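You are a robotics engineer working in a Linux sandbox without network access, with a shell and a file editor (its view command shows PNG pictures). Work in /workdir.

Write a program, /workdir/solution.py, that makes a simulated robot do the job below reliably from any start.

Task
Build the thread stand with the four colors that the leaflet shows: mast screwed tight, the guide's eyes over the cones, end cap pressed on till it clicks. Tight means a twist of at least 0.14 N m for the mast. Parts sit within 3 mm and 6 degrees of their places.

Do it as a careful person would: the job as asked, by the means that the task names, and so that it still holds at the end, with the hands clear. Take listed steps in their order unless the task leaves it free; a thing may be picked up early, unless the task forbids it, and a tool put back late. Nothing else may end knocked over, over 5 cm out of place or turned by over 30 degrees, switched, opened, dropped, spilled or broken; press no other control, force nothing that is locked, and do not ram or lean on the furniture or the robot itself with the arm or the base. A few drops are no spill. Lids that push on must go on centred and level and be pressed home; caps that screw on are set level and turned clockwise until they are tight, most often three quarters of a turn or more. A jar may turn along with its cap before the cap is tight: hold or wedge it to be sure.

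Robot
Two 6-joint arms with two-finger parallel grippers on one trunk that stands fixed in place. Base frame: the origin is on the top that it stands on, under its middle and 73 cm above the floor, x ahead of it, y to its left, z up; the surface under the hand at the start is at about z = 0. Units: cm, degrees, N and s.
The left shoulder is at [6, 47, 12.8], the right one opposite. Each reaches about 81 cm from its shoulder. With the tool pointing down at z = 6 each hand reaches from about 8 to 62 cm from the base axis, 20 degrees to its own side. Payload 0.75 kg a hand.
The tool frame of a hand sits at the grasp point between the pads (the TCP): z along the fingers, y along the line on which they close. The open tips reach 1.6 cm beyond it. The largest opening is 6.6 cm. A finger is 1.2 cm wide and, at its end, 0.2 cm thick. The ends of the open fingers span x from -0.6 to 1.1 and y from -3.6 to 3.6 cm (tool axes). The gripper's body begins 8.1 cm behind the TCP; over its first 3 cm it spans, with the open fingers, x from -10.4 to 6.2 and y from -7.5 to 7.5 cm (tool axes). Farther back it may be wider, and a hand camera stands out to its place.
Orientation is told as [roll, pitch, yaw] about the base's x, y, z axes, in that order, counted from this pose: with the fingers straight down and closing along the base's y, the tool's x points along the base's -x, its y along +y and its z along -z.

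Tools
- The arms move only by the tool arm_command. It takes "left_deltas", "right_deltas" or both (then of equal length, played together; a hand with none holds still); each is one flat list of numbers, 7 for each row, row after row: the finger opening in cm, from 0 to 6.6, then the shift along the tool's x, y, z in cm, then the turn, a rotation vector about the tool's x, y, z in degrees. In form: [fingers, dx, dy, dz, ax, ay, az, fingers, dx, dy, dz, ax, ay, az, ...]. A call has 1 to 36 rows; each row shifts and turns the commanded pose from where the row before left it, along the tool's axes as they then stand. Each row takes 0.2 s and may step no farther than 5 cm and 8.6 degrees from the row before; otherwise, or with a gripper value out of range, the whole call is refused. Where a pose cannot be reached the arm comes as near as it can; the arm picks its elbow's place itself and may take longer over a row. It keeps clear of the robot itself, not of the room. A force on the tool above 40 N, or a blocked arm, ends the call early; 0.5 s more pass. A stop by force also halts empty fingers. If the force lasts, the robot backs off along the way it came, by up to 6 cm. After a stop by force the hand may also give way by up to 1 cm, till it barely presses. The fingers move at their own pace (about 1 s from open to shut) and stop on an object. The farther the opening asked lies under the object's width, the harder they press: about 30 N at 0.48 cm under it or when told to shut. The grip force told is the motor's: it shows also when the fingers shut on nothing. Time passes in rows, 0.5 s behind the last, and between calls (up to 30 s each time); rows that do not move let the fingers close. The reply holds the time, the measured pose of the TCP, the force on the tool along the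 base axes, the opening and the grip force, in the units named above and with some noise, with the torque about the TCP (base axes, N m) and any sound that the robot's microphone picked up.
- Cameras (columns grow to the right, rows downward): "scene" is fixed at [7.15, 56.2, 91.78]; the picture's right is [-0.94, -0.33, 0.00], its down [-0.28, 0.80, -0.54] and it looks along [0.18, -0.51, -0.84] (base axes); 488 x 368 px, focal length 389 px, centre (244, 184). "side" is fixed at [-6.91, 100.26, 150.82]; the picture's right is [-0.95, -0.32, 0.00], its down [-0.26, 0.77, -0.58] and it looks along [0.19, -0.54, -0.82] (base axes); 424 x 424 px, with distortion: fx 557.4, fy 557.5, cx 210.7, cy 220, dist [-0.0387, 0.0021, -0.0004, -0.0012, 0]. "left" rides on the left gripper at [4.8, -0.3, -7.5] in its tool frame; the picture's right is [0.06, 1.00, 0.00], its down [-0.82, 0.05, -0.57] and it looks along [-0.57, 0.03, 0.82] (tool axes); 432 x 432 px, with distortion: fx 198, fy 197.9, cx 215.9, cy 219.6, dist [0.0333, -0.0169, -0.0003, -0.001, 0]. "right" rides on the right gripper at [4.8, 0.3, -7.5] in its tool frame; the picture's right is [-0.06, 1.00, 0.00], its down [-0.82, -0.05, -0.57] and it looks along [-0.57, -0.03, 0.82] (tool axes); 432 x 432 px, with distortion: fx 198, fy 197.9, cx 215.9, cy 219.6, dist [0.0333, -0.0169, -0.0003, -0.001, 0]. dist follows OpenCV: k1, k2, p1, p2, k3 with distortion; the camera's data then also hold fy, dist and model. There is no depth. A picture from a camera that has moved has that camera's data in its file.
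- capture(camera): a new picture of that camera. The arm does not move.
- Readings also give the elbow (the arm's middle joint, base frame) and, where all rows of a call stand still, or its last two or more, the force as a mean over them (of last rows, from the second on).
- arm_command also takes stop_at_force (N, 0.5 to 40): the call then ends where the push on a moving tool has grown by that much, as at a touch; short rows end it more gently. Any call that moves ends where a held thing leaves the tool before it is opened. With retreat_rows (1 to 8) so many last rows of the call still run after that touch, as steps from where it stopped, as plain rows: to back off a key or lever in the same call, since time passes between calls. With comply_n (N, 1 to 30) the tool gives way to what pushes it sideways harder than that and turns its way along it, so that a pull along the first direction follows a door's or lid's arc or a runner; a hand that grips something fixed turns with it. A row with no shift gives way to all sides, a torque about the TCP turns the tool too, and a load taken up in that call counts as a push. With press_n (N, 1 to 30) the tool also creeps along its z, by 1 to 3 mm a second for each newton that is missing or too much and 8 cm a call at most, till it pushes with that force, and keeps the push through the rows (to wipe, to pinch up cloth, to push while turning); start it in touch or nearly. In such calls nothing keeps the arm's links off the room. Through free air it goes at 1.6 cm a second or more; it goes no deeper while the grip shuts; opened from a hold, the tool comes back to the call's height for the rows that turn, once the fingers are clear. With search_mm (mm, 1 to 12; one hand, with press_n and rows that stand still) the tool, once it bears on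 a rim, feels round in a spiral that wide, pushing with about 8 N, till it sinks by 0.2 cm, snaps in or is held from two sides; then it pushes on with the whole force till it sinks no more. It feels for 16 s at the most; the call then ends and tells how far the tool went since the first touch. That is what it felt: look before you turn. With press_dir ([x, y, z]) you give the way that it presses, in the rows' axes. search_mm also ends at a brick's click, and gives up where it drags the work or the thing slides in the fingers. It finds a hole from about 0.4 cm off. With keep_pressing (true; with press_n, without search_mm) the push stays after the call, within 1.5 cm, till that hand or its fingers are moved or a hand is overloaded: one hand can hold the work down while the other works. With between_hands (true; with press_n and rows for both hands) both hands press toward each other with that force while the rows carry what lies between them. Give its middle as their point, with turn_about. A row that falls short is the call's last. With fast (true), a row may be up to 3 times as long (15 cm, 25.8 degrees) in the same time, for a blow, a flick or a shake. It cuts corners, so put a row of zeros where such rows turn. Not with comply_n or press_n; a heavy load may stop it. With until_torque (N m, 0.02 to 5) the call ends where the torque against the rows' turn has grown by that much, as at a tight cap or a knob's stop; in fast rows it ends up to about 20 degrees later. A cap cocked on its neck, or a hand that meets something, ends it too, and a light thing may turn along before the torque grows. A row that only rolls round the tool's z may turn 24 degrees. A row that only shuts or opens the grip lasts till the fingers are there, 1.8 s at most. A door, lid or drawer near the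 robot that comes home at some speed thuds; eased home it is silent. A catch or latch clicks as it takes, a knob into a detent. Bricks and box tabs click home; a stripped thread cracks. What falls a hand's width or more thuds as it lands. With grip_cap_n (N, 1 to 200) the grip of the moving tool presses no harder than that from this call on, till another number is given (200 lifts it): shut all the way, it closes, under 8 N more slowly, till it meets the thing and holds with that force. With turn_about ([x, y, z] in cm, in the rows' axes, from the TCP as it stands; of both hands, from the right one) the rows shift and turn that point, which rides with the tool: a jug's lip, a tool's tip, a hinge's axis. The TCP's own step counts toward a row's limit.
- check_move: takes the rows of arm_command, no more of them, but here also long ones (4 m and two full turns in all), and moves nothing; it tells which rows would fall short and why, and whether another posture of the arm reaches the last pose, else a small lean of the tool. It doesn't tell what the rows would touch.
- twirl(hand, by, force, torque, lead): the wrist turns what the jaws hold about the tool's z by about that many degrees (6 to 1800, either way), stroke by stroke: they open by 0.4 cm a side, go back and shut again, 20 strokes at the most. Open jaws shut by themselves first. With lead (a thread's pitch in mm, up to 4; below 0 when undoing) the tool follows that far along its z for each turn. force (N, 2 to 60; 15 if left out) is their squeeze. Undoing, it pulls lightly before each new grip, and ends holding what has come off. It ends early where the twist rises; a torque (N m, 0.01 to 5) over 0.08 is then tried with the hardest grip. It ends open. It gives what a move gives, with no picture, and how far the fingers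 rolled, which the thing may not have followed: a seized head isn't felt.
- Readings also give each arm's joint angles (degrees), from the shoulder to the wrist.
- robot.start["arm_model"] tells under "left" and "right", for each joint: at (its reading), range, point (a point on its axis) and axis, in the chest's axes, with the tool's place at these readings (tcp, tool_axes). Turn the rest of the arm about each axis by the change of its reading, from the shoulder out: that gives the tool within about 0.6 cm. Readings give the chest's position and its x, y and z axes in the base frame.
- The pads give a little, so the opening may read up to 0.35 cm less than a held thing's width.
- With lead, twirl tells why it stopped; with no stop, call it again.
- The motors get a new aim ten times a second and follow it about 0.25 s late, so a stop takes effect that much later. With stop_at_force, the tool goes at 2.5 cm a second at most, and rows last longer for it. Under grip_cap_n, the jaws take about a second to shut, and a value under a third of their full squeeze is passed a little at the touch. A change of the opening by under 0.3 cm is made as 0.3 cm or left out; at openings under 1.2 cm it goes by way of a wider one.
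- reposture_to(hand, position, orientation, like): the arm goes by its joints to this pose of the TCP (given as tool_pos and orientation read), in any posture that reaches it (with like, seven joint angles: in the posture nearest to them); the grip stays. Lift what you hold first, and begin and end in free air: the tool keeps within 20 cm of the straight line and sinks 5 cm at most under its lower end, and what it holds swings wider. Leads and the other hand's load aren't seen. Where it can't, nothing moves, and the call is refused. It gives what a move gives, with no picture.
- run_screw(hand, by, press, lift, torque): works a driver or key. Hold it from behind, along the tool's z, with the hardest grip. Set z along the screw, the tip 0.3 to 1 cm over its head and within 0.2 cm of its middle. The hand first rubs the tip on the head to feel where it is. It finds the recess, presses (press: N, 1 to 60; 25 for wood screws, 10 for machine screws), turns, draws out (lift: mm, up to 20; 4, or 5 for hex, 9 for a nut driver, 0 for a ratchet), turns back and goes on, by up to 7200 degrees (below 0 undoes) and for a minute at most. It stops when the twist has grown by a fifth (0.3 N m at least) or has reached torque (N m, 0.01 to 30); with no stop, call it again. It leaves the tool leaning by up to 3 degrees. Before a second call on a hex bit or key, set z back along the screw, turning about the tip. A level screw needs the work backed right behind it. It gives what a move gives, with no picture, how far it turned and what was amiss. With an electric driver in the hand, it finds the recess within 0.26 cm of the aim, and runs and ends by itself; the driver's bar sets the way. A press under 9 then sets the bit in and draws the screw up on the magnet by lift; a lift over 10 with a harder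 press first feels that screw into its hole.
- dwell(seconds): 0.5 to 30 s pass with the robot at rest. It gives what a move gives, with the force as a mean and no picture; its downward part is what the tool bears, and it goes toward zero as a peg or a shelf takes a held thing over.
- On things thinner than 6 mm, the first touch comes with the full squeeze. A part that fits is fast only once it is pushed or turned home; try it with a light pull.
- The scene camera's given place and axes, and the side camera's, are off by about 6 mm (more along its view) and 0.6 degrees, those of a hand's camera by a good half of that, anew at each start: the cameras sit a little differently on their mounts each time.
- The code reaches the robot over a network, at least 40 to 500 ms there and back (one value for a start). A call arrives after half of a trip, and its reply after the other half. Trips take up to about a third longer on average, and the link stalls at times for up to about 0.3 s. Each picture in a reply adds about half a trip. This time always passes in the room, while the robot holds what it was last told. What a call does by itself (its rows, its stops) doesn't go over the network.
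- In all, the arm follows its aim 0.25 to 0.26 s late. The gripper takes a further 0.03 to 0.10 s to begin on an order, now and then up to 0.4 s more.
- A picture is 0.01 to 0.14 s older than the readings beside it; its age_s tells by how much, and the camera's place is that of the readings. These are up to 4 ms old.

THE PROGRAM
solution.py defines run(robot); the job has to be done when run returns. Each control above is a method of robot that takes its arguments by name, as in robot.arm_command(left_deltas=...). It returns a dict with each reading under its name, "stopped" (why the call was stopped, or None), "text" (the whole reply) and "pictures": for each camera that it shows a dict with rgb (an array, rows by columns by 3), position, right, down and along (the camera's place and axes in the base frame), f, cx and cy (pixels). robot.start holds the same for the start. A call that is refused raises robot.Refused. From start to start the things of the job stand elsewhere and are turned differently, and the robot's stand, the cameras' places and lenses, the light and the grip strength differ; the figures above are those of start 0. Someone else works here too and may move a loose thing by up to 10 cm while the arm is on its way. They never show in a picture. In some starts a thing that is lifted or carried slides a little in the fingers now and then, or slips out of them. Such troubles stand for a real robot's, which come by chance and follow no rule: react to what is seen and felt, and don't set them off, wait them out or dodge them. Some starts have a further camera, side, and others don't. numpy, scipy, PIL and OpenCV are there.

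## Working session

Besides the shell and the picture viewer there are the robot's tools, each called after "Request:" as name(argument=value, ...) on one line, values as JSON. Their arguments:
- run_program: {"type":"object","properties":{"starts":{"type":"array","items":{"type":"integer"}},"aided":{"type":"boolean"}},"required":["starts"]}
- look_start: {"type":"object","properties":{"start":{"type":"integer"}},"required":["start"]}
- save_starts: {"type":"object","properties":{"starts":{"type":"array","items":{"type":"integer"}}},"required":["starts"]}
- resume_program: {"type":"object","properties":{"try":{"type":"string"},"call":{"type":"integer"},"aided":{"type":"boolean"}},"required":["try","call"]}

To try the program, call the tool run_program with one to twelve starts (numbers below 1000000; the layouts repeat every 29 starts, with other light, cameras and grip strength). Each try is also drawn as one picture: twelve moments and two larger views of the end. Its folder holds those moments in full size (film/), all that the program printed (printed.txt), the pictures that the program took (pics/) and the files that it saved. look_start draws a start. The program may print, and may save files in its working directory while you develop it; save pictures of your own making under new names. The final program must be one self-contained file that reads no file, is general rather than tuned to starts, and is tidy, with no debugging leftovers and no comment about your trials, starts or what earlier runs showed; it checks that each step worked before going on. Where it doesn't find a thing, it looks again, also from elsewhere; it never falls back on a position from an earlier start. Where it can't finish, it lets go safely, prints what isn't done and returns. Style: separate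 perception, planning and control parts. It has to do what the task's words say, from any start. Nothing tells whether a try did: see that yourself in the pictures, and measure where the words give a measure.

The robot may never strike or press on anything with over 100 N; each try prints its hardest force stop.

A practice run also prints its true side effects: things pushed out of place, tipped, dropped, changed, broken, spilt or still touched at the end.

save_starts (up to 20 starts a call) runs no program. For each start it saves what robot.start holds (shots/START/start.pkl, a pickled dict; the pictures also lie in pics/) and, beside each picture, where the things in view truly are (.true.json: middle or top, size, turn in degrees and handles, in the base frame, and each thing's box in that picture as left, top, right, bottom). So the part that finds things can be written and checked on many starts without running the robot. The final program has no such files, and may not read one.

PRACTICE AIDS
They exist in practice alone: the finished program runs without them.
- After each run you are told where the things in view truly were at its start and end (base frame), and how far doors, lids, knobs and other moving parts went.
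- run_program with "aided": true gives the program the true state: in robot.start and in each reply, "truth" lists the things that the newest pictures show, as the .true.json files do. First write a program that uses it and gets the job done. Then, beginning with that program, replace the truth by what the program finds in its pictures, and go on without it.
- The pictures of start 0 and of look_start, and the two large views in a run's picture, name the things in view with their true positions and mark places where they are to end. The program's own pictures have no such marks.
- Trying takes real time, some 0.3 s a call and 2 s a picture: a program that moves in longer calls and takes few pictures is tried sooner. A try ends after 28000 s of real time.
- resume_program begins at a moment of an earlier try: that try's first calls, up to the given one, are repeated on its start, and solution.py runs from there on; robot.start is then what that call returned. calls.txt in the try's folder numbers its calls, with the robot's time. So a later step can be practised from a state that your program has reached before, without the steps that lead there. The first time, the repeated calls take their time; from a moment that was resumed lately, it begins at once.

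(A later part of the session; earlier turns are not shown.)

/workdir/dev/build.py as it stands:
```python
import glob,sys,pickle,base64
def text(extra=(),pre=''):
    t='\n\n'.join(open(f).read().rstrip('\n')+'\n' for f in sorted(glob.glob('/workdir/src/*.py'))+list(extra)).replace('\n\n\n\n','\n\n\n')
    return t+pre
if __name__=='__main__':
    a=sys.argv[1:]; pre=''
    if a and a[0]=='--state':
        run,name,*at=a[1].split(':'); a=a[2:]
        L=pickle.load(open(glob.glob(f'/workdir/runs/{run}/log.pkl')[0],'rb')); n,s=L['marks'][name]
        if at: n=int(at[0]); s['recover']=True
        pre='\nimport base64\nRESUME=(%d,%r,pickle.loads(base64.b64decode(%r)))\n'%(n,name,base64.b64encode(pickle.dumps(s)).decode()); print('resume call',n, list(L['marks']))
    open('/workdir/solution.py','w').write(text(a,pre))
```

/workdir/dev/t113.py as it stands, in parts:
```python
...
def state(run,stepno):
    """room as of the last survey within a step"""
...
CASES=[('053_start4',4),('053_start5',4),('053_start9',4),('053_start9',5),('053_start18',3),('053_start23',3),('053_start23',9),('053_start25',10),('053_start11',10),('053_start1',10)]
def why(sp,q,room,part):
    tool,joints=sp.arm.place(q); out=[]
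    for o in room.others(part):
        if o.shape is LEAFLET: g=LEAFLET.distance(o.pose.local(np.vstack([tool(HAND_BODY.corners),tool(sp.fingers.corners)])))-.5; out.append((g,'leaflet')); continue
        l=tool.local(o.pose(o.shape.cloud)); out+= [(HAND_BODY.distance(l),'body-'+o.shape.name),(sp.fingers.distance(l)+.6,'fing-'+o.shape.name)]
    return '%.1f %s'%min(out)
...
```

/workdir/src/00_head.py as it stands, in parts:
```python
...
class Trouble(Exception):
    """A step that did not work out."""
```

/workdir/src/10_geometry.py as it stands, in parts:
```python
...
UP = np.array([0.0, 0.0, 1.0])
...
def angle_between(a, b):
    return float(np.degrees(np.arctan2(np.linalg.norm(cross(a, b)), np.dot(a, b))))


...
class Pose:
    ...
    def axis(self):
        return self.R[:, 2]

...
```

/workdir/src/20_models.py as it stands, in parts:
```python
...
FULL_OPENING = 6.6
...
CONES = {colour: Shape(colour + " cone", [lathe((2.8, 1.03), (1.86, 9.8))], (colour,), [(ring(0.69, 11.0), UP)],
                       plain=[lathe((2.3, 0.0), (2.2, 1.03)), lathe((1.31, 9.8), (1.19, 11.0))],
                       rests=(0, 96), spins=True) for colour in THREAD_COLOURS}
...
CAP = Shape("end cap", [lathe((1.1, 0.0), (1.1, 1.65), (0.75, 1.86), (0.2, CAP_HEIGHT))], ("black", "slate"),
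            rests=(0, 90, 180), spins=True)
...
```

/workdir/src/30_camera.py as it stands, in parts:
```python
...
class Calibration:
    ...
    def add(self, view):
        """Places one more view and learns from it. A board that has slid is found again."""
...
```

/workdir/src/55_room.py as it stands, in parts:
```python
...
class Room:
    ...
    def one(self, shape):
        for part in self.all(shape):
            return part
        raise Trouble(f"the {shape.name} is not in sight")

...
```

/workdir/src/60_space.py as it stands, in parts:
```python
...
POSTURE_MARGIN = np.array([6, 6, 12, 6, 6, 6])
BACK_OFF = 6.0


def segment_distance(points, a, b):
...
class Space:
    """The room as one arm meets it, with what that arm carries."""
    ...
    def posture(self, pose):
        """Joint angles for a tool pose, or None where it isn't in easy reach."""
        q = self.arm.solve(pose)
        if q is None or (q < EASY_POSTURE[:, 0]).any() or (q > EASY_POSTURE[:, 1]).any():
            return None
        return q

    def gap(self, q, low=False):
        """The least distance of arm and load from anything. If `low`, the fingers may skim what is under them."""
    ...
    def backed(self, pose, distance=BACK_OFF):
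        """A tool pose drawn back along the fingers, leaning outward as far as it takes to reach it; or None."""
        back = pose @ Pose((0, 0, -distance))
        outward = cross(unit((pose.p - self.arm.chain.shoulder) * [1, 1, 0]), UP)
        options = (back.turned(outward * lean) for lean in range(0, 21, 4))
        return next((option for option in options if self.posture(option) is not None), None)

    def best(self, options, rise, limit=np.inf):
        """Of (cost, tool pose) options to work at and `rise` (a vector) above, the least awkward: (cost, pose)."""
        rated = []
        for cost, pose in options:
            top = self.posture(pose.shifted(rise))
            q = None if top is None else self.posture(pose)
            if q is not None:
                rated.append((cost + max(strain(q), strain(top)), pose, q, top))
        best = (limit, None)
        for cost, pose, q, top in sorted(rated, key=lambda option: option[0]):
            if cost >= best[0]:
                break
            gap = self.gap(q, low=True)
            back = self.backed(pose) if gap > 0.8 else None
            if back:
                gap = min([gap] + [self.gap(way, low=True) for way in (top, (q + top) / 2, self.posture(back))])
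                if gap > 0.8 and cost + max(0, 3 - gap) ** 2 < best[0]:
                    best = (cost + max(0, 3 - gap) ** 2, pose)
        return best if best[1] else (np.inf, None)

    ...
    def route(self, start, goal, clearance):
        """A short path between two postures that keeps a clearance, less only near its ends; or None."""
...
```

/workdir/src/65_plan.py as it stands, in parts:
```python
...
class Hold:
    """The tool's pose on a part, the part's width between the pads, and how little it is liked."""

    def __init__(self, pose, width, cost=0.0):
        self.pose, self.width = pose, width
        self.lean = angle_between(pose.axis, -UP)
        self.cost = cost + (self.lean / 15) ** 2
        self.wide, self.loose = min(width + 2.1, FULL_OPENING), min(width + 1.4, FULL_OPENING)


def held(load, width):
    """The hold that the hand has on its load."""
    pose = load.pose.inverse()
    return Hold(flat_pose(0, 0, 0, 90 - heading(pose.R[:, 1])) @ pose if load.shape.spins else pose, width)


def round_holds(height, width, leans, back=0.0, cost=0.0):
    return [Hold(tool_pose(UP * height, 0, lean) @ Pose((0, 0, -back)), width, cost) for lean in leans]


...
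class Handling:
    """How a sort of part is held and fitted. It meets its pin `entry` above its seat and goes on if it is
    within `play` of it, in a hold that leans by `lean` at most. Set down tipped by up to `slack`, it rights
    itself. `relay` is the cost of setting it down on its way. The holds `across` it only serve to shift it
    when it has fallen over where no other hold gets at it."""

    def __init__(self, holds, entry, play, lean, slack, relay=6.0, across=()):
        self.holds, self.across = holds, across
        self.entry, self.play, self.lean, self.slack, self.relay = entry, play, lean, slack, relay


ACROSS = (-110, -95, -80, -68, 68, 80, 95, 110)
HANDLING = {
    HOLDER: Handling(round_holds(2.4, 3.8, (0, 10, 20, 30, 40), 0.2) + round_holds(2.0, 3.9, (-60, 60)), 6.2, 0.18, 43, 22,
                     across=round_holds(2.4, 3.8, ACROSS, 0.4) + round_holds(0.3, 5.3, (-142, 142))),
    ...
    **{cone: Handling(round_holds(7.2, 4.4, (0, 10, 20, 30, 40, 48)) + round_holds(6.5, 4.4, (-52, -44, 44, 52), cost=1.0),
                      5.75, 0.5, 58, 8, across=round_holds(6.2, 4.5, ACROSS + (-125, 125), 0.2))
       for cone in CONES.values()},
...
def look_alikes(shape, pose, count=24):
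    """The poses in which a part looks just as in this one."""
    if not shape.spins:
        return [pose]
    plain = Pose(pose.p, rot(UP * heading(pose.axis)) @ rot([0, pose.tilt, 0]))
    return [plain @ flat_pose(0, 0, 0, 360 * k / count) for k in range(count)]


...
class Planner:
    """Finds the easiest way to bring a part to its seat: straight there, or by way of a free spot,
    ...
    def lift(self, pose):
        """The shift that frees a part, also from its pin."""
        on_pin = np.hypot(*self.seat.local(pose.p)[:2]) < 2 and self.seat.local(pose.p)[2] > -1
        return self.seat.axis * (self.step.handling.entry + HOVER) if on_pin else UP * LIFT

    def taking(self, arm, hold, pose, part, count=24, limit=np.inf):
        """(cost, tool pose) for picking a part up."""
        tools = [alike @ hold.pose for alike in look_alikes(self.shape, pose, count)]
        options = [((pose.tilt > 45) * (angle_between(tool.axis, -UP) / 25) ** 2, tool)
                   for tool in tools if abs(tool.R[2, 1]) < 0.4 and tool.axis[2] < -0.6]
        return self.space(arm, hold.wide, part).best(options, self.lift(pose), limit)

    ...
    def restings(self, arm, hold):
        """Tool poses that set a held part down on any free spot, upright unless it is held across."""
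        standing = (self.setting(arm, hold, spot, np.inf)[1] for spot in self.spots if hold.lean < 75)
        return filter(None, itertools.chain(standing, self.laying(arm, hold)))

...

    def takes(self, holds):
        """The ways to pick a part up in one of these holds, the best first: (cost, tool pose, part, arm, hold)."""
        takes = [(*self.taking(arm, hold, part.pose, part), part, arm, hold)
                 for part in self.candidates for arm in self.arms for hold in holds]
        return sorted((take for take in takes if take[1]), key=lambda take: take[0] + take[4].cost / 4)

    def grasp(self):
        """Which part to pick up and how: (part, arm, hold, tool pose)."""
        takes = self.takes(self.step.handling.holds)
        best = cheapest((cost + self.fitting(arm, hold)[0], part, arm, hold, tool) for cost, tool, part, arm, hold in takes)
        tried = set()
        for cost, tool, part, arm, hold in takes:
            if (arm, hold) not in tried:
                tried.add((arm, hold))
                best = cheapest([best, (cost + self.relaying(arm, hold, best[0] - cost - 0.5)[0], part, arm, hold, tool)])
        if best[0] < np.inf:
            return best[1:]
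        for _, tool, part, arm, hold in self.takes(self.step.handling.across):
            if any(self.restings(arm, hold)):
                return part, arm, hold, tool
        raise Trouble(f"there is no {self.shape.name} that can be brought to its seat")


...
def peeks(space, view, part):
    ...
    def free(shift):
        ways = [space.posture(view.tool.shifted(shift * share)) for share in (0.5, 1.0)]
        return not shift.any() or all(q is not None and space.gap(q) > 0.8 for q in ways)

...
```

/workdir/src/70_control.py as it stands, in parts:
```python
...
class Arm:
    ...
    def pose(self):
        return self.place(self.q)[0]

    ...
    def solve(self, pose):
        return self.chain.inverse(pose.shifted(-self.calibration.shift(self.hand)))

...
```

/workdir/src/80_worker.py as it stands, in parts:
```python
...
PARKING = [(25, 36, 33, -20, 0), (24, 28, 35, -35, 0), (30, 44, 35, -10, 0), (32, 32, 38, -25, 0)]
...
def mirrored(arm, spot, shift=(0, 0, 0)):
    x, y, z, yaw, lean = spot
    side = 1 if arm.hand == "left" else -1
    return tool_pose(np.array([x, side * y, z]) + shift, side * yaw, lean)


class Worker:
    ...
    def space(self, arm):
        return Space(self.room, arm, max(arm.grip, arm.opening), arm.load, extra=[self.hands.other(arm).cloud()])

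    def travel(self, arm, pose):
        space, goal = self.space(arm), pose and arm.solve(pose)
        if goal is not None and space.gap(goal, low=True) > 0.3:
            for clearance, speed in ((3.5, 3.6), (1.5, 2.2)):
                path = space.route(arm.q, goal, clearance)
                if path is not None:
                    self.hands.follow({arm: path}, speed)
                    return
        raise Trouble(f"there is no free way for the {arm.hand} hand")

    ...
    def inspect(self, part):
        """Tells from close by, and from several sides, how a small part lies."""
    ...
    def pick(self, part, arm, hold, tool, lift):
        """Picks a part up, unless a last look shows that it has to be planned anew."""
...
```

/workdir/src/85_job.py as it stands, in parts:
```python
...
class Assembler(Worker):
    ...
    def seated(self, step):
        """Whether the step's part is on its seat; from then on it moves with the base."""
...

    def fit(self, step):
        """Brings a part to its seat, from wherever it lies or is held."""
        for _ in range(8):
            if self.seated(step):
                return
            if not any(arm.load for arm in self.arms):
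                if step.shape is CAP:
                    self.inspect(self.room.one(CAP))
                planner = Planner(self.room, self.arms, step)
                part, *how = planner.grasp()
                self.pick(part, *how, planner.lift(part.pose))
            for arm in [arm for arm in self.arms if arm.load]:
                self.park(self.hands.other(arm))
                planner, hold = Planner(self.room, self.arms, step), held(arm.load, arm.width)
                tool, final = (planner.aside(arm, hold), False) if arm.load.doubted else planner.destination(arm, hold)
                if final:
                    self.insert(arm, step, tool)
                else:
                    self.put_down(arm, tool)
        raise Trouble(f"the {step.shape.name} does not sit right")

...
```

View /workdir/v/m.png

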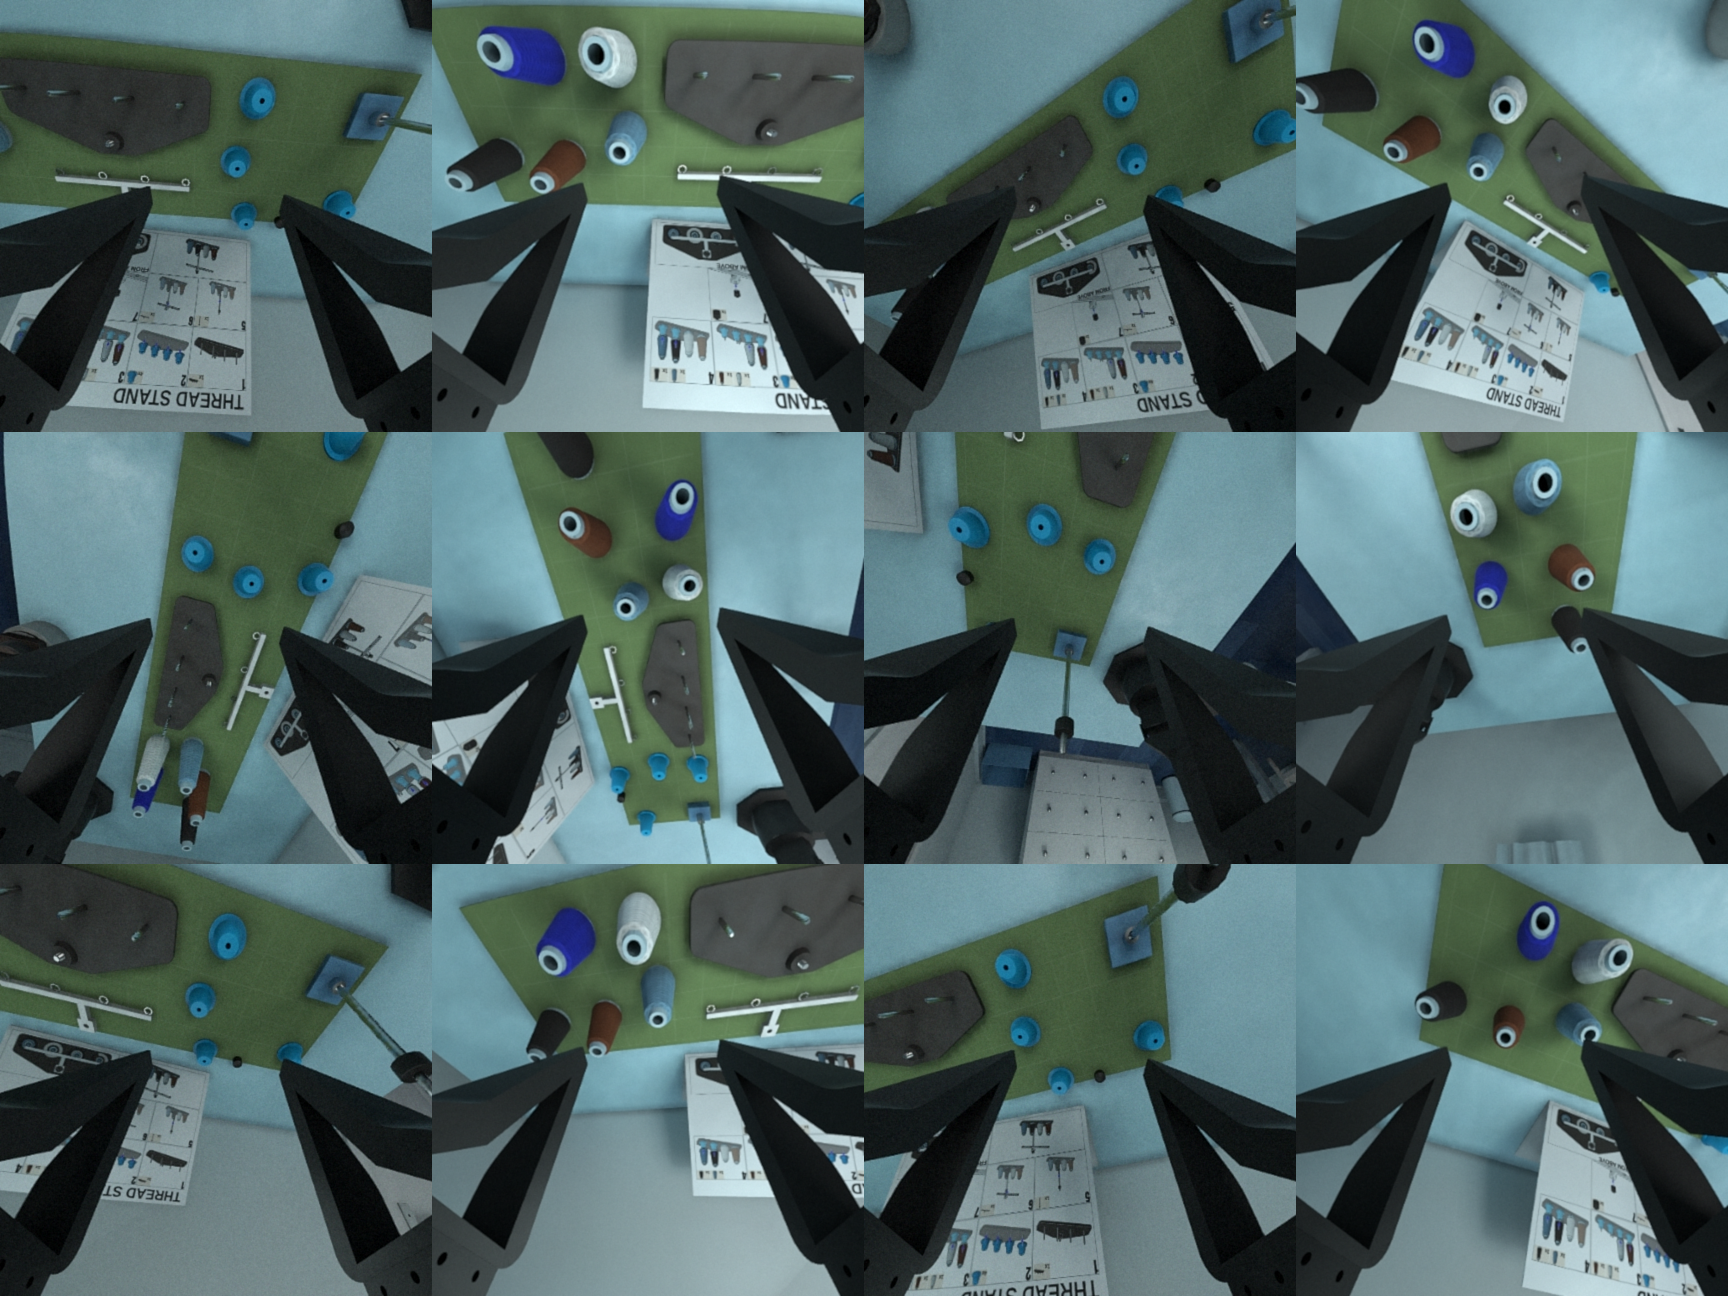

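```bash
cd /workdir && sed -n 60,161p src/20_models.py; cat > dev/t115.py <<'EOF'
from t113 import *
for run,k in CASES:
    A,step=state(run,k); P=Planner(A.room,A.arms,step)
    for part in P.candidates:
        print(run,k,part.shape.name,part.pose.p.round(1),round(part.pose.tilt))
        cone=part.shape in CONES.values()
        sets=[(h,round_holds(h,w,(-52,-44,44,52)+ACROSS+(-125,125),0.2)) for h,w in ((2.5,5.0),(4.3,4.75),(6.2,4.5),(7.5,4.35))] if cone else [(0,list(step.handling.holds)+list(step.handling.across))]
        for h,holds in sets:
          for spare in (2.1,1.1):
            R=[]
            for arm in A.arms:
              for hold in holds:
                sp=P.space(arm,min(6.6,hold.width+spare),part)
                for a in look_alikes(step.shape,part.pose,48):
                    t=a@hold.pose
                    if abs(t.R[2,1])<.4 and t.axis[2]<-.6 and sp.posture(t) is not None:
                        q=sp.posture(t); R.append((sp.gap(q,True),arm.hand,round(hold.lean),why(sp,q,A.room,part)))
            for r in sorted(R,reverse=True)[:1]: print('   h',h,'spare',spare,'  %.1f'%r[0],*r[1:])
EOF
cd dev && OMP_NUM_THREADS=1 timeout 550 python3 t115.py
```

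```text
    def distance(self, points):
        """The least of these distances, up to 6 cm."""
        near = ((points > self.corners.min(0) - 6) & (points < self.corners.max(0) + 6)).all(1)
        return self.distances(points[near]).min(initial=6.0)


FINGER_SECTIONS = [(1.6, -0.65, 0.65, 0.25), (-1.5, -0.95, 1.2, 1.3), (-4.5, -1.5, 1.9, 2.8), (-8.1, -2.0, 2.4, 4.2)]
FULL_OPENING = 6.6
PAD = block((-0.6, 0.0, 0.6), (0.0,), np.arange(-1.6, 1.7, 0.4))


@functools.lru_cache(maxsize=None)
def finger_shape(opening):
    """The two fingers and their carriages in the tool's frame."""
    blade = np.vstack([block((x0, x1), (0.0, thick), (z,)) for z, x0, x1, thick in FINGER_SECTIONS])
    carriage = block((-1.0, 2.95), (1.3, 3.1), (-8.1, -5.0))
    return Shape("fingers", [(piece + [0, opening / 2, 0]) * [1, side, 1] for piece in (blade, carriage) for side in (-1, 1)])


HAND_BODY = Shape("hand", [block((-3.5, 3.5), (-7.5, 7.5), (-12.5, -8.1)),
                           block((-10.5, 0.0), (-2.8, 2.8), (-14.0, -8.1)),
                           block((0.0, 6.3), (-2.5, 2.5), (-11.0, -7.0)),
                           block((-3.8, 3.8), (-3.8, 3.8), (-23.0, -12.0))])
TRUNK = Shape("trunk", [lathe((6.0, 0.0), (6.0, 4.0)), lathe((4.0, 4.0), (3.0, 13.0), (1.0, 40.0))])
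ARM_FOOT = lathe(*((8.3, z) for z in (-11, -8, -5, -2, 1)))  # points that a hand must keep off, from its shoulder

PLATE_TOP = 1.5
PINS = np.array([(u, -2.55, PLATE_TOP) for u in (-11.25, -3.75, 3.75, 11.25)])
PIN_LENGTH = 6.3
BOSS = np.array([0.0, 3.75, 2.5])
STUD_LENGTH = 1.7
PLAIN_PATCHES = BOSS + [(-4.0, -1.05, 0), (4.0, -1.05, 0), (0, -3.15, 0), (0, 4.55, 0)]
PLATE_CORNERS = [(13.65, -4.55), (13.65, -0.05), (2.73, 4.52)]
PLATE = np.vstack([lathe((1.35, 0.5), (1.35, PLATE_TOP), x=side * x, y=y) for x, y in PLATE_CORNERS for side in (-1, 1)])
BASE = Shape("base", [PLATE, lathe((1.3, PLATE_TOP), (1.3, BOSS[2]), y=BOSS[1])], ("slate", "black"),
             plain=[lathe((0.4, BOSS[2]), (0.4, BOSS[2] + STUD_LENGTH), y=BOSS[1])],
             shiny=[lathe((0.29, 0.0), (0.29, PIN_LENGTH - 0.25), (0.2, PIN_LENGTH)) + pin for pin in PINS],
             bulk=[block((-12, 12), (-4, 0), (0, 0.5))])

HOLDER_FLANGE = 0.4
HOLDER = Shape("cone holder", [lathe((2.64, 0.0), (2.64, HOLDER_FLANGE)),
                               lathe((2.05, HOLDER_FLANGE), (1.63, 3.55), (1.37, 4.1))],
               ("yellow",), [(ring(0.32, 4.1), UP), (ring(0.32, 0.0), -UP)], rests=(0, 108, 180), spins=True)

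THREAD_COLOURS = ("blue", "white", "black", "beige", "red")
CONES = {colour: Shape(colour + " cone", [lathe((2.8, 1.03), (1.86, 9.8))], (colour,), [(ring(0.69, 11.0), UP)],
                       plain=[lathe((2.3, 0.0), (2.2, 1.03)), lathe((1.31, 9.8), (1.19, 11.0))],
                       rests=(0, 96), spins=True) for colour in THREAD_COLOURS}

SOCKET_HEIGHT, COLLAR = 1.9, (18.25, 19.95)
MAST_LENGTH = 22.5
MAST_STARTED, MAST_SEATED = 0.84, 0.3  # its foot over the boss, at the thread's start and end
MAST = Shape("mast", [lathe((1.25, COLLAR[0]), (1.25, COLLAR[1]))], ("black", "slate"),
             plain=[lathe((0.9, 0.0), (0.9, SOCKET_HEIGHT)), lathe((0.45, SOCKET_HEIGHT), (0.45, COLLAR[0])),
                    lathe((0.4, COLLAR[1]), (0.4, MAST_LENGTH))],
             rims=[(ring(0.9, SOCKET_HEIGHT), UP), (ring(1.27, COLLAR[1] - 0.02), UP)], spins=True)
PEG_BLOCK_TOP = 1.6
PEG_BLOCK = Shape("peg block", [block((-3.0, 3.0), (-3.0, 3.0), (PEG_BLOCK_TOP - 0.01, PEG_BLOCK_TOP))], ("beige",),
                  bulk=[block((-3.0, 3.0), (-3.0, 3.0), (0.0, PEG_BLOCK_TOP))])

HUB_HEIGHT = 1.4
GUIDE = Shape("thread guide",
              [block((-1.3, 1.3), (-1.3, 1.3), (0.0, HUB_HEIGHT)), block((-0.6, 0.6), (-4.9, 0.0), (0.1, 1.3)),
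               np.vstack([block((-11.95, 11.95), (-5.4, -4.4), (0.1, 1.3)), block((-11.95, 11.95), (-5.3, -4.5), (0.0, 1.4))])],
              ("white", "slate"), [(ring(0.46, HUB_HEIGHT), UP)],
              plain=[lathe((0.7, 1.1), (0.7, 1.3), x=x, y=y - BOSS[1]) for x, y, _ in PINS])

CAP_HEIGHT = 2.0
CAP = Shape("end cap", [lathe((1.1, 0.0), (1.1, 1.65), (0.75, 1.86), (0.2, CAP_HEIGHT))], ("black", "slate"),
            rests=(0, 90, 180), spins=True)


def on_leaflet(spots, lift=0.0):
    """Points of the leaning sheet, from (right, up) places on it."""
    right, up = np.moveaxis(np.asarray(spots, float), -1, 0)
    return np.stack([0.5 * up - lift, -right, 0.866 * up], -1)


# The leaflet is known by its two dark drawings of the base. Each cone is drawn in its step and
# in the finished stand, in the order of PINS; bare paper lies beside each drawing.
LEAFLET_PLATES = [[(1.33, 1.85), (1.33, 5.6), (8.3, 8.53), (11.78, 8.53), (18.7, 5.6), (18.7, 1.85)],
                  [(-19.63, 22.0), (-18.9, 23.1), (-13.85, 23.15), (-10.66, 21.83), (-10.66, 21.1), (-11.3, 20.46)]]
LEAFLET = Shape("leaflet", [np.vstack([on_leaflet(plate), on_leaflet(plate, 0.02)]) for plate in LEAFLET_PLATES],
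                ("black", "slate"),
                bulk=[np.vstack([block((0.0, 19.8), (-21, 21), (0.0,)), on_leaflet([(-21, 30.6), (21, 30.6)])])])
LEAFLET_CONES = [[(1.99, 24.05), (-12.87, 4.7)], [(3.97, 23.76), (-11.05, 4.4)],
                 [(16.12, 24.05), (-9.24, 4.07)], [(18.2, 23.65), (-7.48, 3.8)]]
LEAFLET_PAPER = [[(6.5, 24.0), (-15.0, 5.0)], [(6.5, 24.0), (-11.5, 7.2)],
                 [(13.0, 25.8), (-7.5, 7.0)], [(13.0, 25.8), (-5.0, 4.5)]]


class Part:
    """A thing in the room: its shape, where it is believed to be and, once fitted, its seat on the base."""

    def __init__(self, shape, pose):
        self.shape, self.pose, self.seat = shape, pose, None
        self.doubted = self.screwed = False
        self.unseen = 0  # looks in a row that did not show it in the fingers

    @property
    def middle(self):
        return self.pose(self.shape.middle)
053_start4 4 blue cone [ 38.4 -27.4   3.8] 96
   h 2.5 spare 2.1   1.1 right 110 1.1 body-red cone
   h 2.5 spare 1.1   1.3 right 125 1.3 fing-beige cone
   h 4.3 spare 2.1   0.7 right 125 0.7 fing-beige cone
   h 4.3 spare 1.1   1.0 right 125 1.0 fing-beige cone
   h 6.2 spare 2.1   -0.1 right 125 0.3 fing-beige cone
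   h 6.2 spare 1.1   0.7 right 125 0.7 fing-beige cone
   h 7.5 spare 2.1   -0.2 right 125 0.1 fing-beige cone
   h 7.5 spare 1.1   -0.1 right 125 0.4 body-beige cone
053_start5 4 blue cone [ 33.8 -22.4   3.7] 96
   h 2.5 spare 2.1   0.3 right 80 0.3 body-red cone
   h 2.5 spare 1.1   0.3 right 80 0.3 body-red cone
   h 4.3 spare 2.1   -0.1 right 80 -0.1 fing-red cone
   h 4.3 spare 1.1   0.2 right 80 0.2 fing-red cone
   h 6.2 spare 2.1   -0.1 right 95 -0.1 fing-red cone
   h 6.2 spare 1.1   0.4 right 95 0.4 fing-red cone
   h 7.5 spare 2.1   -0.2 right 95 -0.0 fing-red cone
   h 7.5 spare 1.1   -0.1 right 95 0.4 body-black cone
053_start9 4 blue cone [ 30.4 -17.4   3.7] 96
   h 2.5 spare 2.1   -0.2 right 95 -0.2 body-red cone
   h 2.5 spare 1.1   -0.2 right 125 -0.2 fing-beige cone
   h 4.3 spare 2.1   -0.3 right 44 -0.3 fing-red cone
   h 4.3 spare 1.1   -0.3 right 52 -0.3 fing-red cone
   h 6.2 spare 2.1   0.0 right 44 0.0 fing-red cone
   h 6.2 spare 1.1   0.1 right 44 0.1 fing-red cone
   h 7.5 spare 2.1   0.3 right 52 0.3 fing-red cone
   h 7.5 spare 1.1   0.4 right 52 0.4 fing-red cone
053_start23 3 cone holder [36.3 19.9  3.5] 108
   h 0 spare 2.1   0.7 left 68 0.7 fing-thread guide
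   h 0 spare 1.1   0.9 left 95 0.9 fing-thread guide
053_start23 9 thread guide [28.2 28.1  2.9] 8
   h 0 spare 2.1   0.2 left 40 0.2 fing-beige cone
   h 0 spare 1.1   0.4 left 40 0.4 fing-beige cone
053_start25 10 end cap [51.  25.2  2. ] 180
   h 0 spare 2.1   -0.3 left 142 -0.3 leaflet
   h 0 spare 1.1   -0.3 left 142 -0.3 leaflet
053_start11 10 end cap [26.4 18.4  2. ] 90
   h 0 spare 2.1   1.1 left 55 1.1 body-beige cone
   h 0 spare 1.1   2.0 left 95 2.0 body-beige cone
053_start1 10 end cap [32.3 15.1  2. ] 90
   h 0 spare 2.1   0.6 left 55 0.6 fing-base
   h 0 spare 1.1   0.4 left 55 0.4 fing-base
```

```bash
cd /workdir && cp -r src src_old_053 && python3 - <<'EOF'
import re
def sub(f,a,b):
    s=open(f).read(); assert s.count(a)==1,(f,a,s.count(a)); open(f,'w').write(s.replace(a,b))
P='src/65_plan.py'
sub(P,'''    """The tool's pose on a part, the part's width between the pads, and how little it is liked."""

    def __init__(self, pose, width, cost=0.0):
        self.pose, self.width = pose, width
        self.lean = angle_between(pose.axis, -UP)
        self.cost = cost + (self.lean / 15) ** 2
        self.wide, self.loose = min(width + 2.1, FULL_OPENING), min(width + 1.4, FULL_OPENING)
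''','''    """The tool's pose on a part, the part's width between the pads, and how little it is liked.
    For a snug hold the fingers open less, and may brush what is next to the part."""

    def __init__(self, pose, width, cost=0.0, snug=False):
        self.pose, self.width = pose, width
        self.lean = angle_between(pose.axis, -UP)
        self.cost = cost + (self.lean / 15) ** 2
        spare, self.clearance = (1.1, 0.25) if snug else (2.1, CLEARANCE)
        self.wide, self.loose = min(width + spare, FULL_OPENING), min(width + 1.4, FULL_OPENING)
''')
sub(P,'''    itself. `relay` is the cost of setting it down on its way. The holds `across` it only serve to shift it
    when it has fallen over where no other hold gets at it."""

    def __init__(self, holds, entry, play, lean, slack, relay=6.0, across=()):
        self.holds, self.across = holds, across
''','''    itself. `relay` is the cost of setting it down on its way. The holds `across` it, and then the snug ones,
    only serve to shift it when it has fallen where no other hold gets at it."""

    def __init__(self, holds, entry, play, lean, slack, relay=6.0, across=()):
        self.holds, self.across = holds, across
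        self.snug = [Hold(hold.pose, hold.width, snug=True) for hold in (*holds, *across)]
''')
sub(P,'''across=round_holds(6.2, 4.5, ACROSS + (-125, 125), 0.2))''','''across=round_holds(6.2, 4.5, CONE_ACROSS, 0.2) + round_holds(3.2, 5.1, CONE_ACROSS, 0.2))''')
sub(P,'''ACROSS = (-110, -95, -80, -68, 68, 80, 95, 110)
''','''ACROSS = (-110, -95, -80, -68, 68, 80, 95, 110)
CONE_ACROSS = ACROSS + (-125, 125)
''')
sub(P,'''        return self.space(arm, hold.wide, part).best(options, self.lift(pose), limit)''','''        return self.space(arm, hold.wide, part).best(options, self.lift(pose), limit, hold.clearance)''')
sub(P,'''    def takes(self, holds):
        """The ways to pick a part up in one of these holds, the best first: (cost, tool pose, part, arm, hold)."""
        takes = [(*self.taking(arm, hold, part.pose, part), part, arm, hold)
                 for part in self.candidates for arm in self.arms for hold in holds]
''','''    def takes(self, holds, barred):
        """The ways to pick a part up in one of these holds, the best first: (cost, tool pose, part, arm, hold)."""
        takes = [(*self.taking(arm, hold, part.pose, part), part, arm, hold)
                 for part in self.candidates for arm in self.arms for hold in holds if (part, arm, hold) not in barred]
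''')
sub(P,'''    def grasp(self):
        """Which part to pick up and how: (part, arm, hold, tool pose)."""
        takes = self.takes(self.step.handling.holds)
''','''    def grasp(self, barred=()):
        """Which part to pick up and how, other than in the barred ways: (part, arm, hold, tool pose)."""
        takes = self.takes(self.step.handling.holds, barred)
''')
sub(P,'''        for _, tool, part, arm, hold in self.takes(self.step.handling.across):
            if any(self.restings(arm, hold)):
                return part, arm, hold, tool
''','''        for holds in (self.step.handling.across, self.step.handling.snug):
            for _, tool, part, arm, hold in self.takes(holds, barred):
                if any(self.restings(arm, Hold(hold.pose, hold.width))):
                    return part, arm, hold, tool
''')
S='src/60_space.py'
sub(S,'''BACK_OFF = 6.0
''','''BACK_OFF = 6.0
CLEARANCE = 0.8  # of a hand at work
''')
sub(S,'def best(self, options, rise, limit=np.inf):','def best(self, options, rise, limit=np.inf, clearance=CLEARANCE):')
sub(S,'if gap > 0.8 else None','if gap > clearance else None')
sub(S,'if gap > 0.8 and cost','if gap > clearance and cost')
sub(P,'space.gap(q) > 0.8 for q in ways','space.gap(q) > CLEARANCE for q in ways')
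sub('src/00_head.py','''    """A step that did not work out."""
''','''    """A step that did not work out."""


class Blocked(Trouble):
    """A move for which there is no free way."""
''')
sub('src/80_worker.py','raise Trouble(f"there is no free way','raise Blocked(f"there is no free way')
J='src/85_job.py'
sub(J,'''    def fit(self, step):
        """Brings a part to its seat, from wherever it lies or is held."""
        for _ in range(8):
            if self.seated(step):
                return
            if not any(arm.load for arm in self.arms):
                if step.shape is CAP:
                    self.inspect(self.room.one(CAP))
                planner = Planner(self.room, self.arms, step)
                part, *how = planner.grasp()
                self.pick(part, *how, planner.lift(part.pose))
''','''    def fetch(self, step):
        """Picks up a part for a step, in the best hold to which an arm finds a way."""
        if step.shape is CAP:
            self.inspect(self.room.one(CAP))
        planner, barred = Planner(self.room, self.arms, step), set()
        while True:
            part, arm, hold, tool = planner.grasp(barred)
            try:
                return self.pick(part, arm, hold, tool, planner.lift(part.pose))
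            except Blocked:
                barred.add((part, arm, hold))

    def fit(self, step):
        """Brings a part to its seat, from wherever it lies or is held."""
        for _ in range(8):
            if self.seated(step):
                return
            if not any(arm.load for arm in self.arms):
                self.fetch(step)
''')
EOF
cat dev/S.py | head -20
cat > dev/t116.py <<'EOF'
from t113 import *
import time
for run,k in CASES:
    A,step=state(run,k); P=Planner(A.room,A.arms,step); t=time.time()
    try:
        part,arm,hold,tool=P.grasp(); sp=P.space(arm,hold.wide,part)
        arm.grip=hold.wide; s=Space(A.room,arm,6.6); g=arm.solve(s.backed(tool)); q0=arm.solve(mirrored(arm,PARKING[0]))
        print(run,k,part.shape.name,arm.hand,round(hold.lean),'w',hold.width,hold.wide,'gap %.2f'%sp.gap(arm.solve(tool),True),why(sp,arm.solve(tool),A.room,part),'backed %.1f'%s.gap(g,True),s.route(q0,g,1.5) is not None,'%.1fs'%(time.time()-t))
    except Trouble as e: print(run,k,e,'%.1fs'%(time.time()-t))
EOF
python3 dev/build.py && cd dev && OMP_NUM_THREADS=1 timeout 550 python3 t116.py
```

```text
import sys,glob,pickle,time; sys.path.insert(0,'/workdir/dev')
for _f in sorted(glob.glob('/workdir/src/*.py')): exec(compile(open(_f).read(),_f,'exec'))
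from grid import grid
np.set_printoptions(suppress=True,linewidth=200,precision=2)
def rpose(st,h): return Pose(st[h+'_tool_pos'],Rotation.from_euler('xyz',st[h+'_orientation'],degrees=True).as_matrix()@TOOL_DOWN)
def probe_views(run):
    L=pickle.load(open(run+'/log.pkl','rb')); st=L[0]['r']; ch={h:Chain(st,h) for h in('left','right')}; V=[]
    for e in L:
        if e['kind']=='cap' and e['c'] in ch:
            h=e['c']; v=View(e['r']['pictures'][h],h,np.array(e['state'][h+'_joint angles'])[Chain.JOINTS],rpose(e['state'],h),e['state'][h+'_opening']); v.balance(np.ones(3)); V.append(v)
    return ch,V

def shot_views(s):
    st=pickle.load(open(f'/workdir/shots/{s}/start.pkl','rb')); ch={h:Chain(st,h) for h in('left','right')}; V=[]
    for h in ch:
        v=View(st['pictures'][h],h,np.array(st[h+'_joint angles'])[Chain.JOINTS],rpose(st,h),st[h+'_opening']); v.balance(np.ones(3)); V.append(v)
    return ch,V
def bgr(v,sc=1,gain=1):
    im=np.clip(v.colour*gain,0,255).astype(np.uint8)[:,:,::-1].copy()
    return im if sc==1 else cv2.resize(im,None,fx=sc,fy=sc,interpolation=cv2.INTER_CUBIC)
053_start4 4 blue cone right 110 w 5.1 6.6 gap 0.84 0.8 fing-beige cone backed 3.0 True 0.9s
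053_start5 4 blue cone right 80 w 5.1 6.199999999999999 gap 0.39 0.4 body-red cone backed 1.5 True 0.4s
053_start9 4 there is no blue cone that can be brought to its seat 0.2s
053_start9 5 there is no white cone that can be brought to its seat 0.0s
053_start18 3 there is no cone holder that can be brought to its seat 0.0s
053_start23 3 cone holder left 80 w 3.8 4.9 gap 0.82 0.8 fing-thread guide backed 4.5 True 0.4s
053_start23 9 thread guide left 40 w 2.6 3.7 gap 0.37 0.4 fing-beige cone backed 1.8 True 0.6s
053_start25 10 there is no end cap that can be brought to its seat 0.1s
053_start11 10 end cap right 55 w 2.1 4.2 gap 1.09 1.1 body-beige cone backed 1.5 False 4.9s
053_start1 10 end cap left 55 w 2.1 3.2 gap 0.38 0.4 fing-base backed 2.6 True 0.2s
```

```bash
cd /workdir && cat dev/build.py dev/only.py; for r in 4 5 23 11 1; do echo == $r; grep -n -E "^(STEP|DROP|TROUBLE)" runs/053_start$r/note.txt | cut -c1-120 | grep -A3 -B1 DROP | head -40; done; grep -A3 "^DROP blue" runs/053_start4/note.txt runs/053_start5/note.txt | cut -c1-100;  grep -A3 "^DROP" runs/053_start23/note.txt | cut -c1-100; grep -A3 "^DROP end" runs/053_start1/note.txt | cut -c1-100
```

```text
import glob,sys,pickle,base64
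def text(extra=(),pre=''):
    t='\n\n'.join(open(f).read().rstrip('\n')+'\n' for f in sorted(glob.glob('/workdir/src/*.py'))+list(extra)).replace('\n\n\n\n','\n\n\n')
    return t+pre
if __name__=='__main__':
    a=sys.argv[1:]; pre=''
    if a and a[0]=='--state':
        run,name,*at=a[1].split(':'); a=a[2:]
        L=pickle.load(open(glob.glob(f'/workdir/runs/{run}/log.pkl')[0],'rb')); n,s=L['marks'][name]
        if at: n=int(at[0]); s['recover']=True
        pre='\nimport base64\nRESUME=(%d,%r,pickle.loads(base64.b64decode(%r)))\n'%(n,name,base64.b64encode(pickle.dumps(s)).decode()); print('resume call',n, list(L['marks']))
    open('/workdir/solution.py','w').write(text(a,pre))
def assembly_steps(colours, _all=assembly_steps):
    return _all(colours)[:1]
def clear_hands(self, step): pass
Assembler.clear_hands = clear_hands
== 4
1:DROPS {2: 0.4612954455999465, 4: 0.39965043983886217, 9: 0.15609032589461422}
28:STEP 0 cone holder MB 265
65:STEP 1 cone holder MB 267
99:STEP 2 cone holder MB 267
111:DROP cone holder p[23.2  16.26 16.53] t1.5/-53 y-39.5
115:TROUBLE dropped on purpose ['outer', 'insert', 'outer', 'travel', '_follow2']
196:STEP 3 cone holder MB 280
274:STEP 4 blue cone MB 280
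287:DROP blue cone p[ 41.02 -27.04  17.47] t2.5/-21 y21.4
291:TROUBLE dropped on purpose ['outer', 'insert', 'outer', 'travel', '_follow2']
335:TROUBLE there is no blue cone that can be brought to its seat ['outer', 'persist', 'do', 'fit', 'grasp']
380:TROUBLE there is no blue cone that can be brought to its seat ['outer', 'persist', 'do', 'fit', 'grasp']
--
821:STEP 9 thread guide MB 280
834:DROP thread guide p[48.11  5.86  6.72] t0.8/-143 y-86.1
837:TROUBLE dropped on purpose ['outer', 'put_down', 'outer', 'travel', '_follow2']
940:STEP 10 end cap MB 280
== 5
1:DROPS {3: 0.2633709356101158, 4: 0.5888535526128019, 6: 0.1690298510499013, 10: 0.375355464736952}
28:STEP 0 cone holder MB 266
68:STEP 1 cone holder MB 268
102:STEP 2 cone holder MB 268
141:STEP 3 cone holder MB 268
153:DROP cone holder p[44.35 42.69  8.23] t2.4/-61 y9.1
156:TROUBLE dropped on purpose ['outer', 'insert', 'outer', 'travel', '_follow2']
277:STEP 4 blue cone MB 279
292:DROP blue cone p[ 35.72 -20.51  20.1 ] t0.5/-123 y21.4
296:TROUBLE dropped on purpose ['outer', 'insert', 'outer', 'travel', '_follow2']
340:TROUBLE there is no blue cone that can be brought to its seat ['outer', 'persist', 'do', 'fit', 'grasp']
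385:TROUBLE there is no blue cone that can be brought to its seat ['outer', 'persist', 'do', 'fit', 'grasp']
--
568:STEP 6 black cone MB 279
581:DROP black cone p[ 41.35 -31.47  10.27] t0.8/28 y9.1
585:TROUBLE dropped on purpose ['outer', 'insert', 'outer', 'travel', '_follow2']
633:TROUBLE the black cone is no longer where it was ['outer', 'pick', 'outer', 'look', 'check']
734:STEP 7 beige cone MB 279
--
1031:STEP 10 end cap MB 279
1051:DROP end cap p[38.09 26.45 22.82] t0.1/-142 y-18.5
1055:TROUBLE dropped on purpose ['outer', 'insert', 'outer', 'travel', '_follow2']
== 23
1:DROPS {3: 0.3245962304795154, 2: 0.713155004974544, 5: 0.6891926576145128, 9: 0.41381389594930773}
28:STEP 0 cone holder MB 266
66:STEP 1 cone holder MB 268
101:STEP 2 cone holder MB 268
114:DROP cone holder p[28.76 13.15 13.04] t1.0/170 y-44.5
117:TROUBLE dropped on purpose ['outer', 'insert', 'outer', 'travel', '_follow2']
200:STEP 3 cone holder MB 269
201:TROUBLE there is no cone holder that can be brought to its seat ['outer', 'persist', 'do', 'fit', 'grasp']
--
470:STEP 5 white cone MB 269
485:DROP white cone p[23.74  5.63 21.6 ] t0.3/-150 y-1.5
488:TROUBLE dropped on purpose ['outer', 'insert', 'outer', 'travel', '_follow2']
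587:STEP 6 black cone MB 269
646:STEP 7 beige cone MB 269
--
812:STEP 9 thread guide MB 269
826:DROP thread guide p[36.87 23.8  23.98] t0.6/72 y-17.6
830:TROUBLE dropped on purpose ['outer', 'insert', 'outer', 'travel', '_follow2']
870:TROUBLE there is no thread guide that can be brought to its seat ['outer', 'persist', 'do', 'fit', 'grasp']
911:TROUBLE there is no thread guide that can be brought to its seat ['outer', 'persist', 'do', 'fit', 'grasp']
== 11
1:DROPS {2: 0.37813463992828367, 0: 0.11908373285013449, 4: 0.15695313825866408, 10: 0.23612798042341768}
28:STEP 0 cone holder MB 266
34:TROUBLE the cone holder is no longer where it was ['outer', 'pick', 'outer', 'look', 'check']
95:DROP cone holder p[41.17 20.84 10.01] t1.0/-28 y0.4
98:TROUBLE dropped on purpose ['outer', 'insert', 'outer', 'travel', '_follow2']
185:STEP 1 cone holder MB 272
222:STEP 2 cone holder MB 272
235:DROP cone holder p[43.76 31.31 11.66] t0.5/178 y-14.4
239:TROUBLE dropped on purpose ['outer', 'insert', 'outer', 'travel', '_follow2']
321:STEP 3 cone holder MB 272
355:STEP 4 blue cone MB 272
370:DROP blue cone p[ 33.75 -32.17  10.08] t1.3/172 y0.1
373:TROUBLE dropped on purpose ['outer', 'insert', 'outer', 'travel', '_follow2']
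474:STEP 5 white cone MB 272
508:STEP 6 black cone MB 272
--
790:STEP 10 end cap MB 272
810:DROP end cap p[39.88 25.1  17.53] t0.4/-28 y-9.0
814:TROUBLE dropped on purpose ['outer', 'insert', 'outer', 'travel', '_follow2']
891:TROUBLE there is no free way for the right hand ['fit', 'outer', 'pick', 'outer', 'travel']
938:TROUBLE there is no free way for the right hand ['fit', 'outer', 'pick', 'outer', 'travel']
== 1
1:DROPS {0: 0.6247373370625071, 2: 0.7568260416189202, 7: 0.7501905598180196, 10: 0.7559332640810094}
28:STEP 0 cone holder MB 266
43:DROP cone holder p[32.16  5.68 14.07] t0.5/131 y-23.3
47:TROUBLE dropped on purpose ['outer', 'insert', 'outer', 'travel', '_follow2']
133:STEP 1 cone holder MB 268
168:STEP 2 cone holder MB 268
172:TROUBLE the cone holder is no longer where it was ['outer', 'pick', 'outer', 'look', 'check']
230:DROP cone holder p[35.57 16.61 20.87] t0.2/-111 y42.7
234:TROUBLE dropped on purpose ['outer', 'insert', 'outer', 'travel', '_follow2']
358:STEP 3 cone holder MB 268
433:STEP 4 blue cone MB 268
--
538:STEP 7 beige cone MB 268
551:DROP beige cone p[34.78 -7.65  6.89] t1.4/85 y49.3
554:TROUBLE dropped on purpose ['outer', 'put_down', 'outer', 'travel', '_follow2']
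631:STEP 8 mast MB 268
767:STEP 9 thread guide MB 268
830:STEP 10 end cap MB 268
850:DROP end cap p[28.6  14.21 30.32] t0.2/70 y100.5
853:TROUBLE dropped on purpose ['outer', 'insert', 'outer', 'travel', '_follow2']
895:TROUBLE the end cap is not where it was ['persist', 'do', 'fit', 'outer', 'inspect']
935:TROUBLE the end cap is not where it was ['persist', 'do', 'fit', 'outer', 'inspect']
runs/053_start4/note.txt:DROP blue cone p[ 41.02 -27.04  17.47] t2.5/-21 y21.4
runs/053_start4/note.txt-  #203 347.8s  r n2 [41.65, -26.79, 24.72] [-4.0, -21.4, -30.8] F[-5.3, -4.
runs/053_start4/note.txt-TEXT heard: thud
runs/053_start4/note.txt-  #204 349.8s  r n2 [41.65, -26.75, 24.77] [-4.0, -21.4, -30.8] F[-3.2, -3.
--
runs/053_start5/note.txt:DROP blue cone p[ 35.72 -20.51  20.1 ] t0.5/-123 y21.4
runs/053_start5/note.txt-  #210 297.6s  r n2 [35.1, -21.09, 27.31] [2.9, 3.3, 32.1] F[3.6, 1.8, 0.7]
runs/053_start5/note.txt-TEXT heard: thud
runs/053_start5/note.txt-  #211 299.4s  r n2 [35.01, -21.02, 27.37] [2.8, 3.3, 32.1] F[2.1, 2.6, -0.
DROPS {3: 0.3245962304795154, 2: 0.713155004974544, 5: 0.6891926576145128, 9: 0.41381389594930773}
  #3 2.0s  l n5 [29.45, 28.65, 35.75] [-5.9, -7.5, 0.2] F[2.9, -3.3, 4.1] T[0.11, 0.04, 0.05] g6.60/
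  #4 4.0s  l n7 [26.99, 17.18, 29.07] [0.4, 1.8, -34.8] F[-3.1, 4.9, -4.1] T[-0.11, 0.06, -0.02] g6.
  #7 6.9s  l n9 [30.95, 19.13, 29.56] [-0.6, 12.8, -80.4] F[-5.2, 5.7, -4.9] T[-0.14, -0.07, -0.04] 
--
DROP cone holder p[28.76 13.15 13.04] t1.0/170 y-44.5
  #86 134.6s  l n2 [29.05, 12.43, 15.53] [0.3, -3.0, -24.5] F[3.9, -5.9, 1.2] T[0.02, 0.1, -0.03] g5
  #87 136.6s  l n2 [29.04, 12.44, 15.56] [0.3, -3.0, -24.5] F[1.0, -2.5, -1.0] T[-0.1, -0.11, -0.02]
TROUBLE dropped on purpose ['outer', 'insert', 'outer', 'travel', '_follow2']
--
DROP white cone p[23.74  5.63 21.6 ] t0.3/-150 y-1.5
  #324 469.8s  l n2 [23.71, 4.99, 28.95] [1.6, -22.5, -56.1] F[2.6, -9.4, 3.7] T[0.14, 0.15, -0.01] 
  #325 471.5s  l n2 [23.71, 5.14, 29.02] [1.5, -22.5, -56.1] F[0.1, -2.3, -1.5] T[-0.12, -0.1, -0.02
TROUBLE dropped on purpose ['outer', 'insert', 'outer', 'travel', '_follow2']
--
DROP thread guide p[36.87 23.8  23.98] t0.6/72 y-17.6
  #569 902.1s  l n2 [36.53, 20.52, 25.97] [2.9, 0.8, -108.4] F[4.5, -4.6, 1.7] T[-0.14, -0.09, -0.02
TEXT heard: thud
  #570 903.6s  l n2 [36.53, 20.54, 26.06] [3.0, 0.8, -108.4] F[5.8, -6.1, 2.5] T[0.11, 0.04, 0.02] g
DROP end cap p[28.6  14.21 30.32] t0.2/70 y100.5
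  #597 922.8s  l n2 [29.17, 13.55, 32.78] [2.3, -2.2, -79.5] F[-4.4, 6.6, -6.1] T[-0.08, -0.09, -0.0
  #598 924.2s  l n2 [29.17, 13.54, 32.79] [2.3, -2.2, -79.5] F[-3.6, 4.7, -4.6] T[-0.05, -0.04, -0.0
TROUBLE dropped on purpose ['outer', 'insert', 'outer', 'travel', '_follow2']
```

```bash
cd /workdir && python3 dev/build.py --state 053_start4:step4:204 dev/rec.py dev/only.py
```

```text
resume call 204 ['step0', 'insert0', 'step1', 'insert1', 'step2', 'insert2', 'step3', 'insert3', 'step4', 'insert4', 'step5', 'insert5', 'step6', 'insert6', 'step7', 'insert7', 'step8', 'insert8', 'screw', 'step9', 'insert9', 'step10', 'insert10', 'press', 'align']
```

Request:
resume_program(try="053_start4", call=204)

```text
start 4: the program ran to its end; ended at 495 s after 84 calls; force stops 0; side effects: none; picture: runs/054_start4/film.png
truly, at the start (base frame, cm): cone stand base middle [25.8, 1.4, 4.8], turned -76.0 degrees; cone holder middle [26.0, 24.0, 3.0], turned -90.0 degrees; cone holder middle [26.0, 32.8, 3.0], turned -90.0 degrees; cone holder middle [34.8, 24.0, 3.0], turned -90.0 degrees; cone holder middle [37.6, 43.9, 3.0], turned 85.0 degrees; blue thread cone middle [39.9, -35.3, 6.1], turned 146.0 degrees; white thread cone middle [26.0, -19.5, 6.1], turned -90.0 degrees; black thread cone middle [30.9, -39.8, 6.1], turned 17.0 degrees; beige thread cone middle [35.0, -19.5, 6.1], turned -90.0 degrees; thread guide middle [43.2, 2.0, 1.6], turned -90.0 degrees; mast middle [27.0, 41.8, 13.8], turned -90.0 degrees; end cap middle [42.9, 28.4, 1.9], turned -132.0 degrees; red thread cone middle [26.0, -28.5, 6.1], turned -90.0 degrees; green work board middle [34.5, 2.0, 0.5], turned -90.0 degrees; peg block middle [27.0, 41.8, 2.5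], turned -90.0 degrees; leaflet middle [63.5, 5.0, 13.3], turned -90.0 degrees
truly, at the end (base frame, cm): cone stand base middle [25.8, 1.4, 4.8], turned -76.0 degrees; cone holder middle [22.5, 4.4, 4.6], turned -103.0 degrees; cone holder middle [26.1, -10.2, 4.6], turned -37.0 degrees; cone holder middle [20.6, 11.7, 4.6], turned -118.0 degrees; cone holder middle [24.3, -2.9, 4.6], turned 159.0 degrees; blue thread cone middle [20.6, 11.6, 8.1], turned 152.0 degrees; white thread cone middle [26.0, -19.5, 6.1], turned -90.0 degrees; black thread cone middle [30.9, -39.8, 6.1], turned 17.0 degrees; beige thread cone middle [35.0, -19.5, 6.1], turned -90.0 degrees; thread guide middle [43.2, 2.0, 1.6], turned -90.0 degrees; mast middle [27.0, 41.8, 13.8], turned -90.0 degrees; end cap middle [42.9, 28.4, 1.9], turned -132.0 degrees; green work board middle [34.5, 2.0, 0.5], turned -90.0 degrees; red thread cone middle [26.0, -28.6, 6.1], turned -90.0 degrees; peg block middle [27.0, 41.8, 2.5], turned -90.0 degrees; leaflet middle [63.5, 5.0, 13.3], turned -90.0 degrees
The leaflet shows: blue, white, black, beige
The thread stand is built.
```

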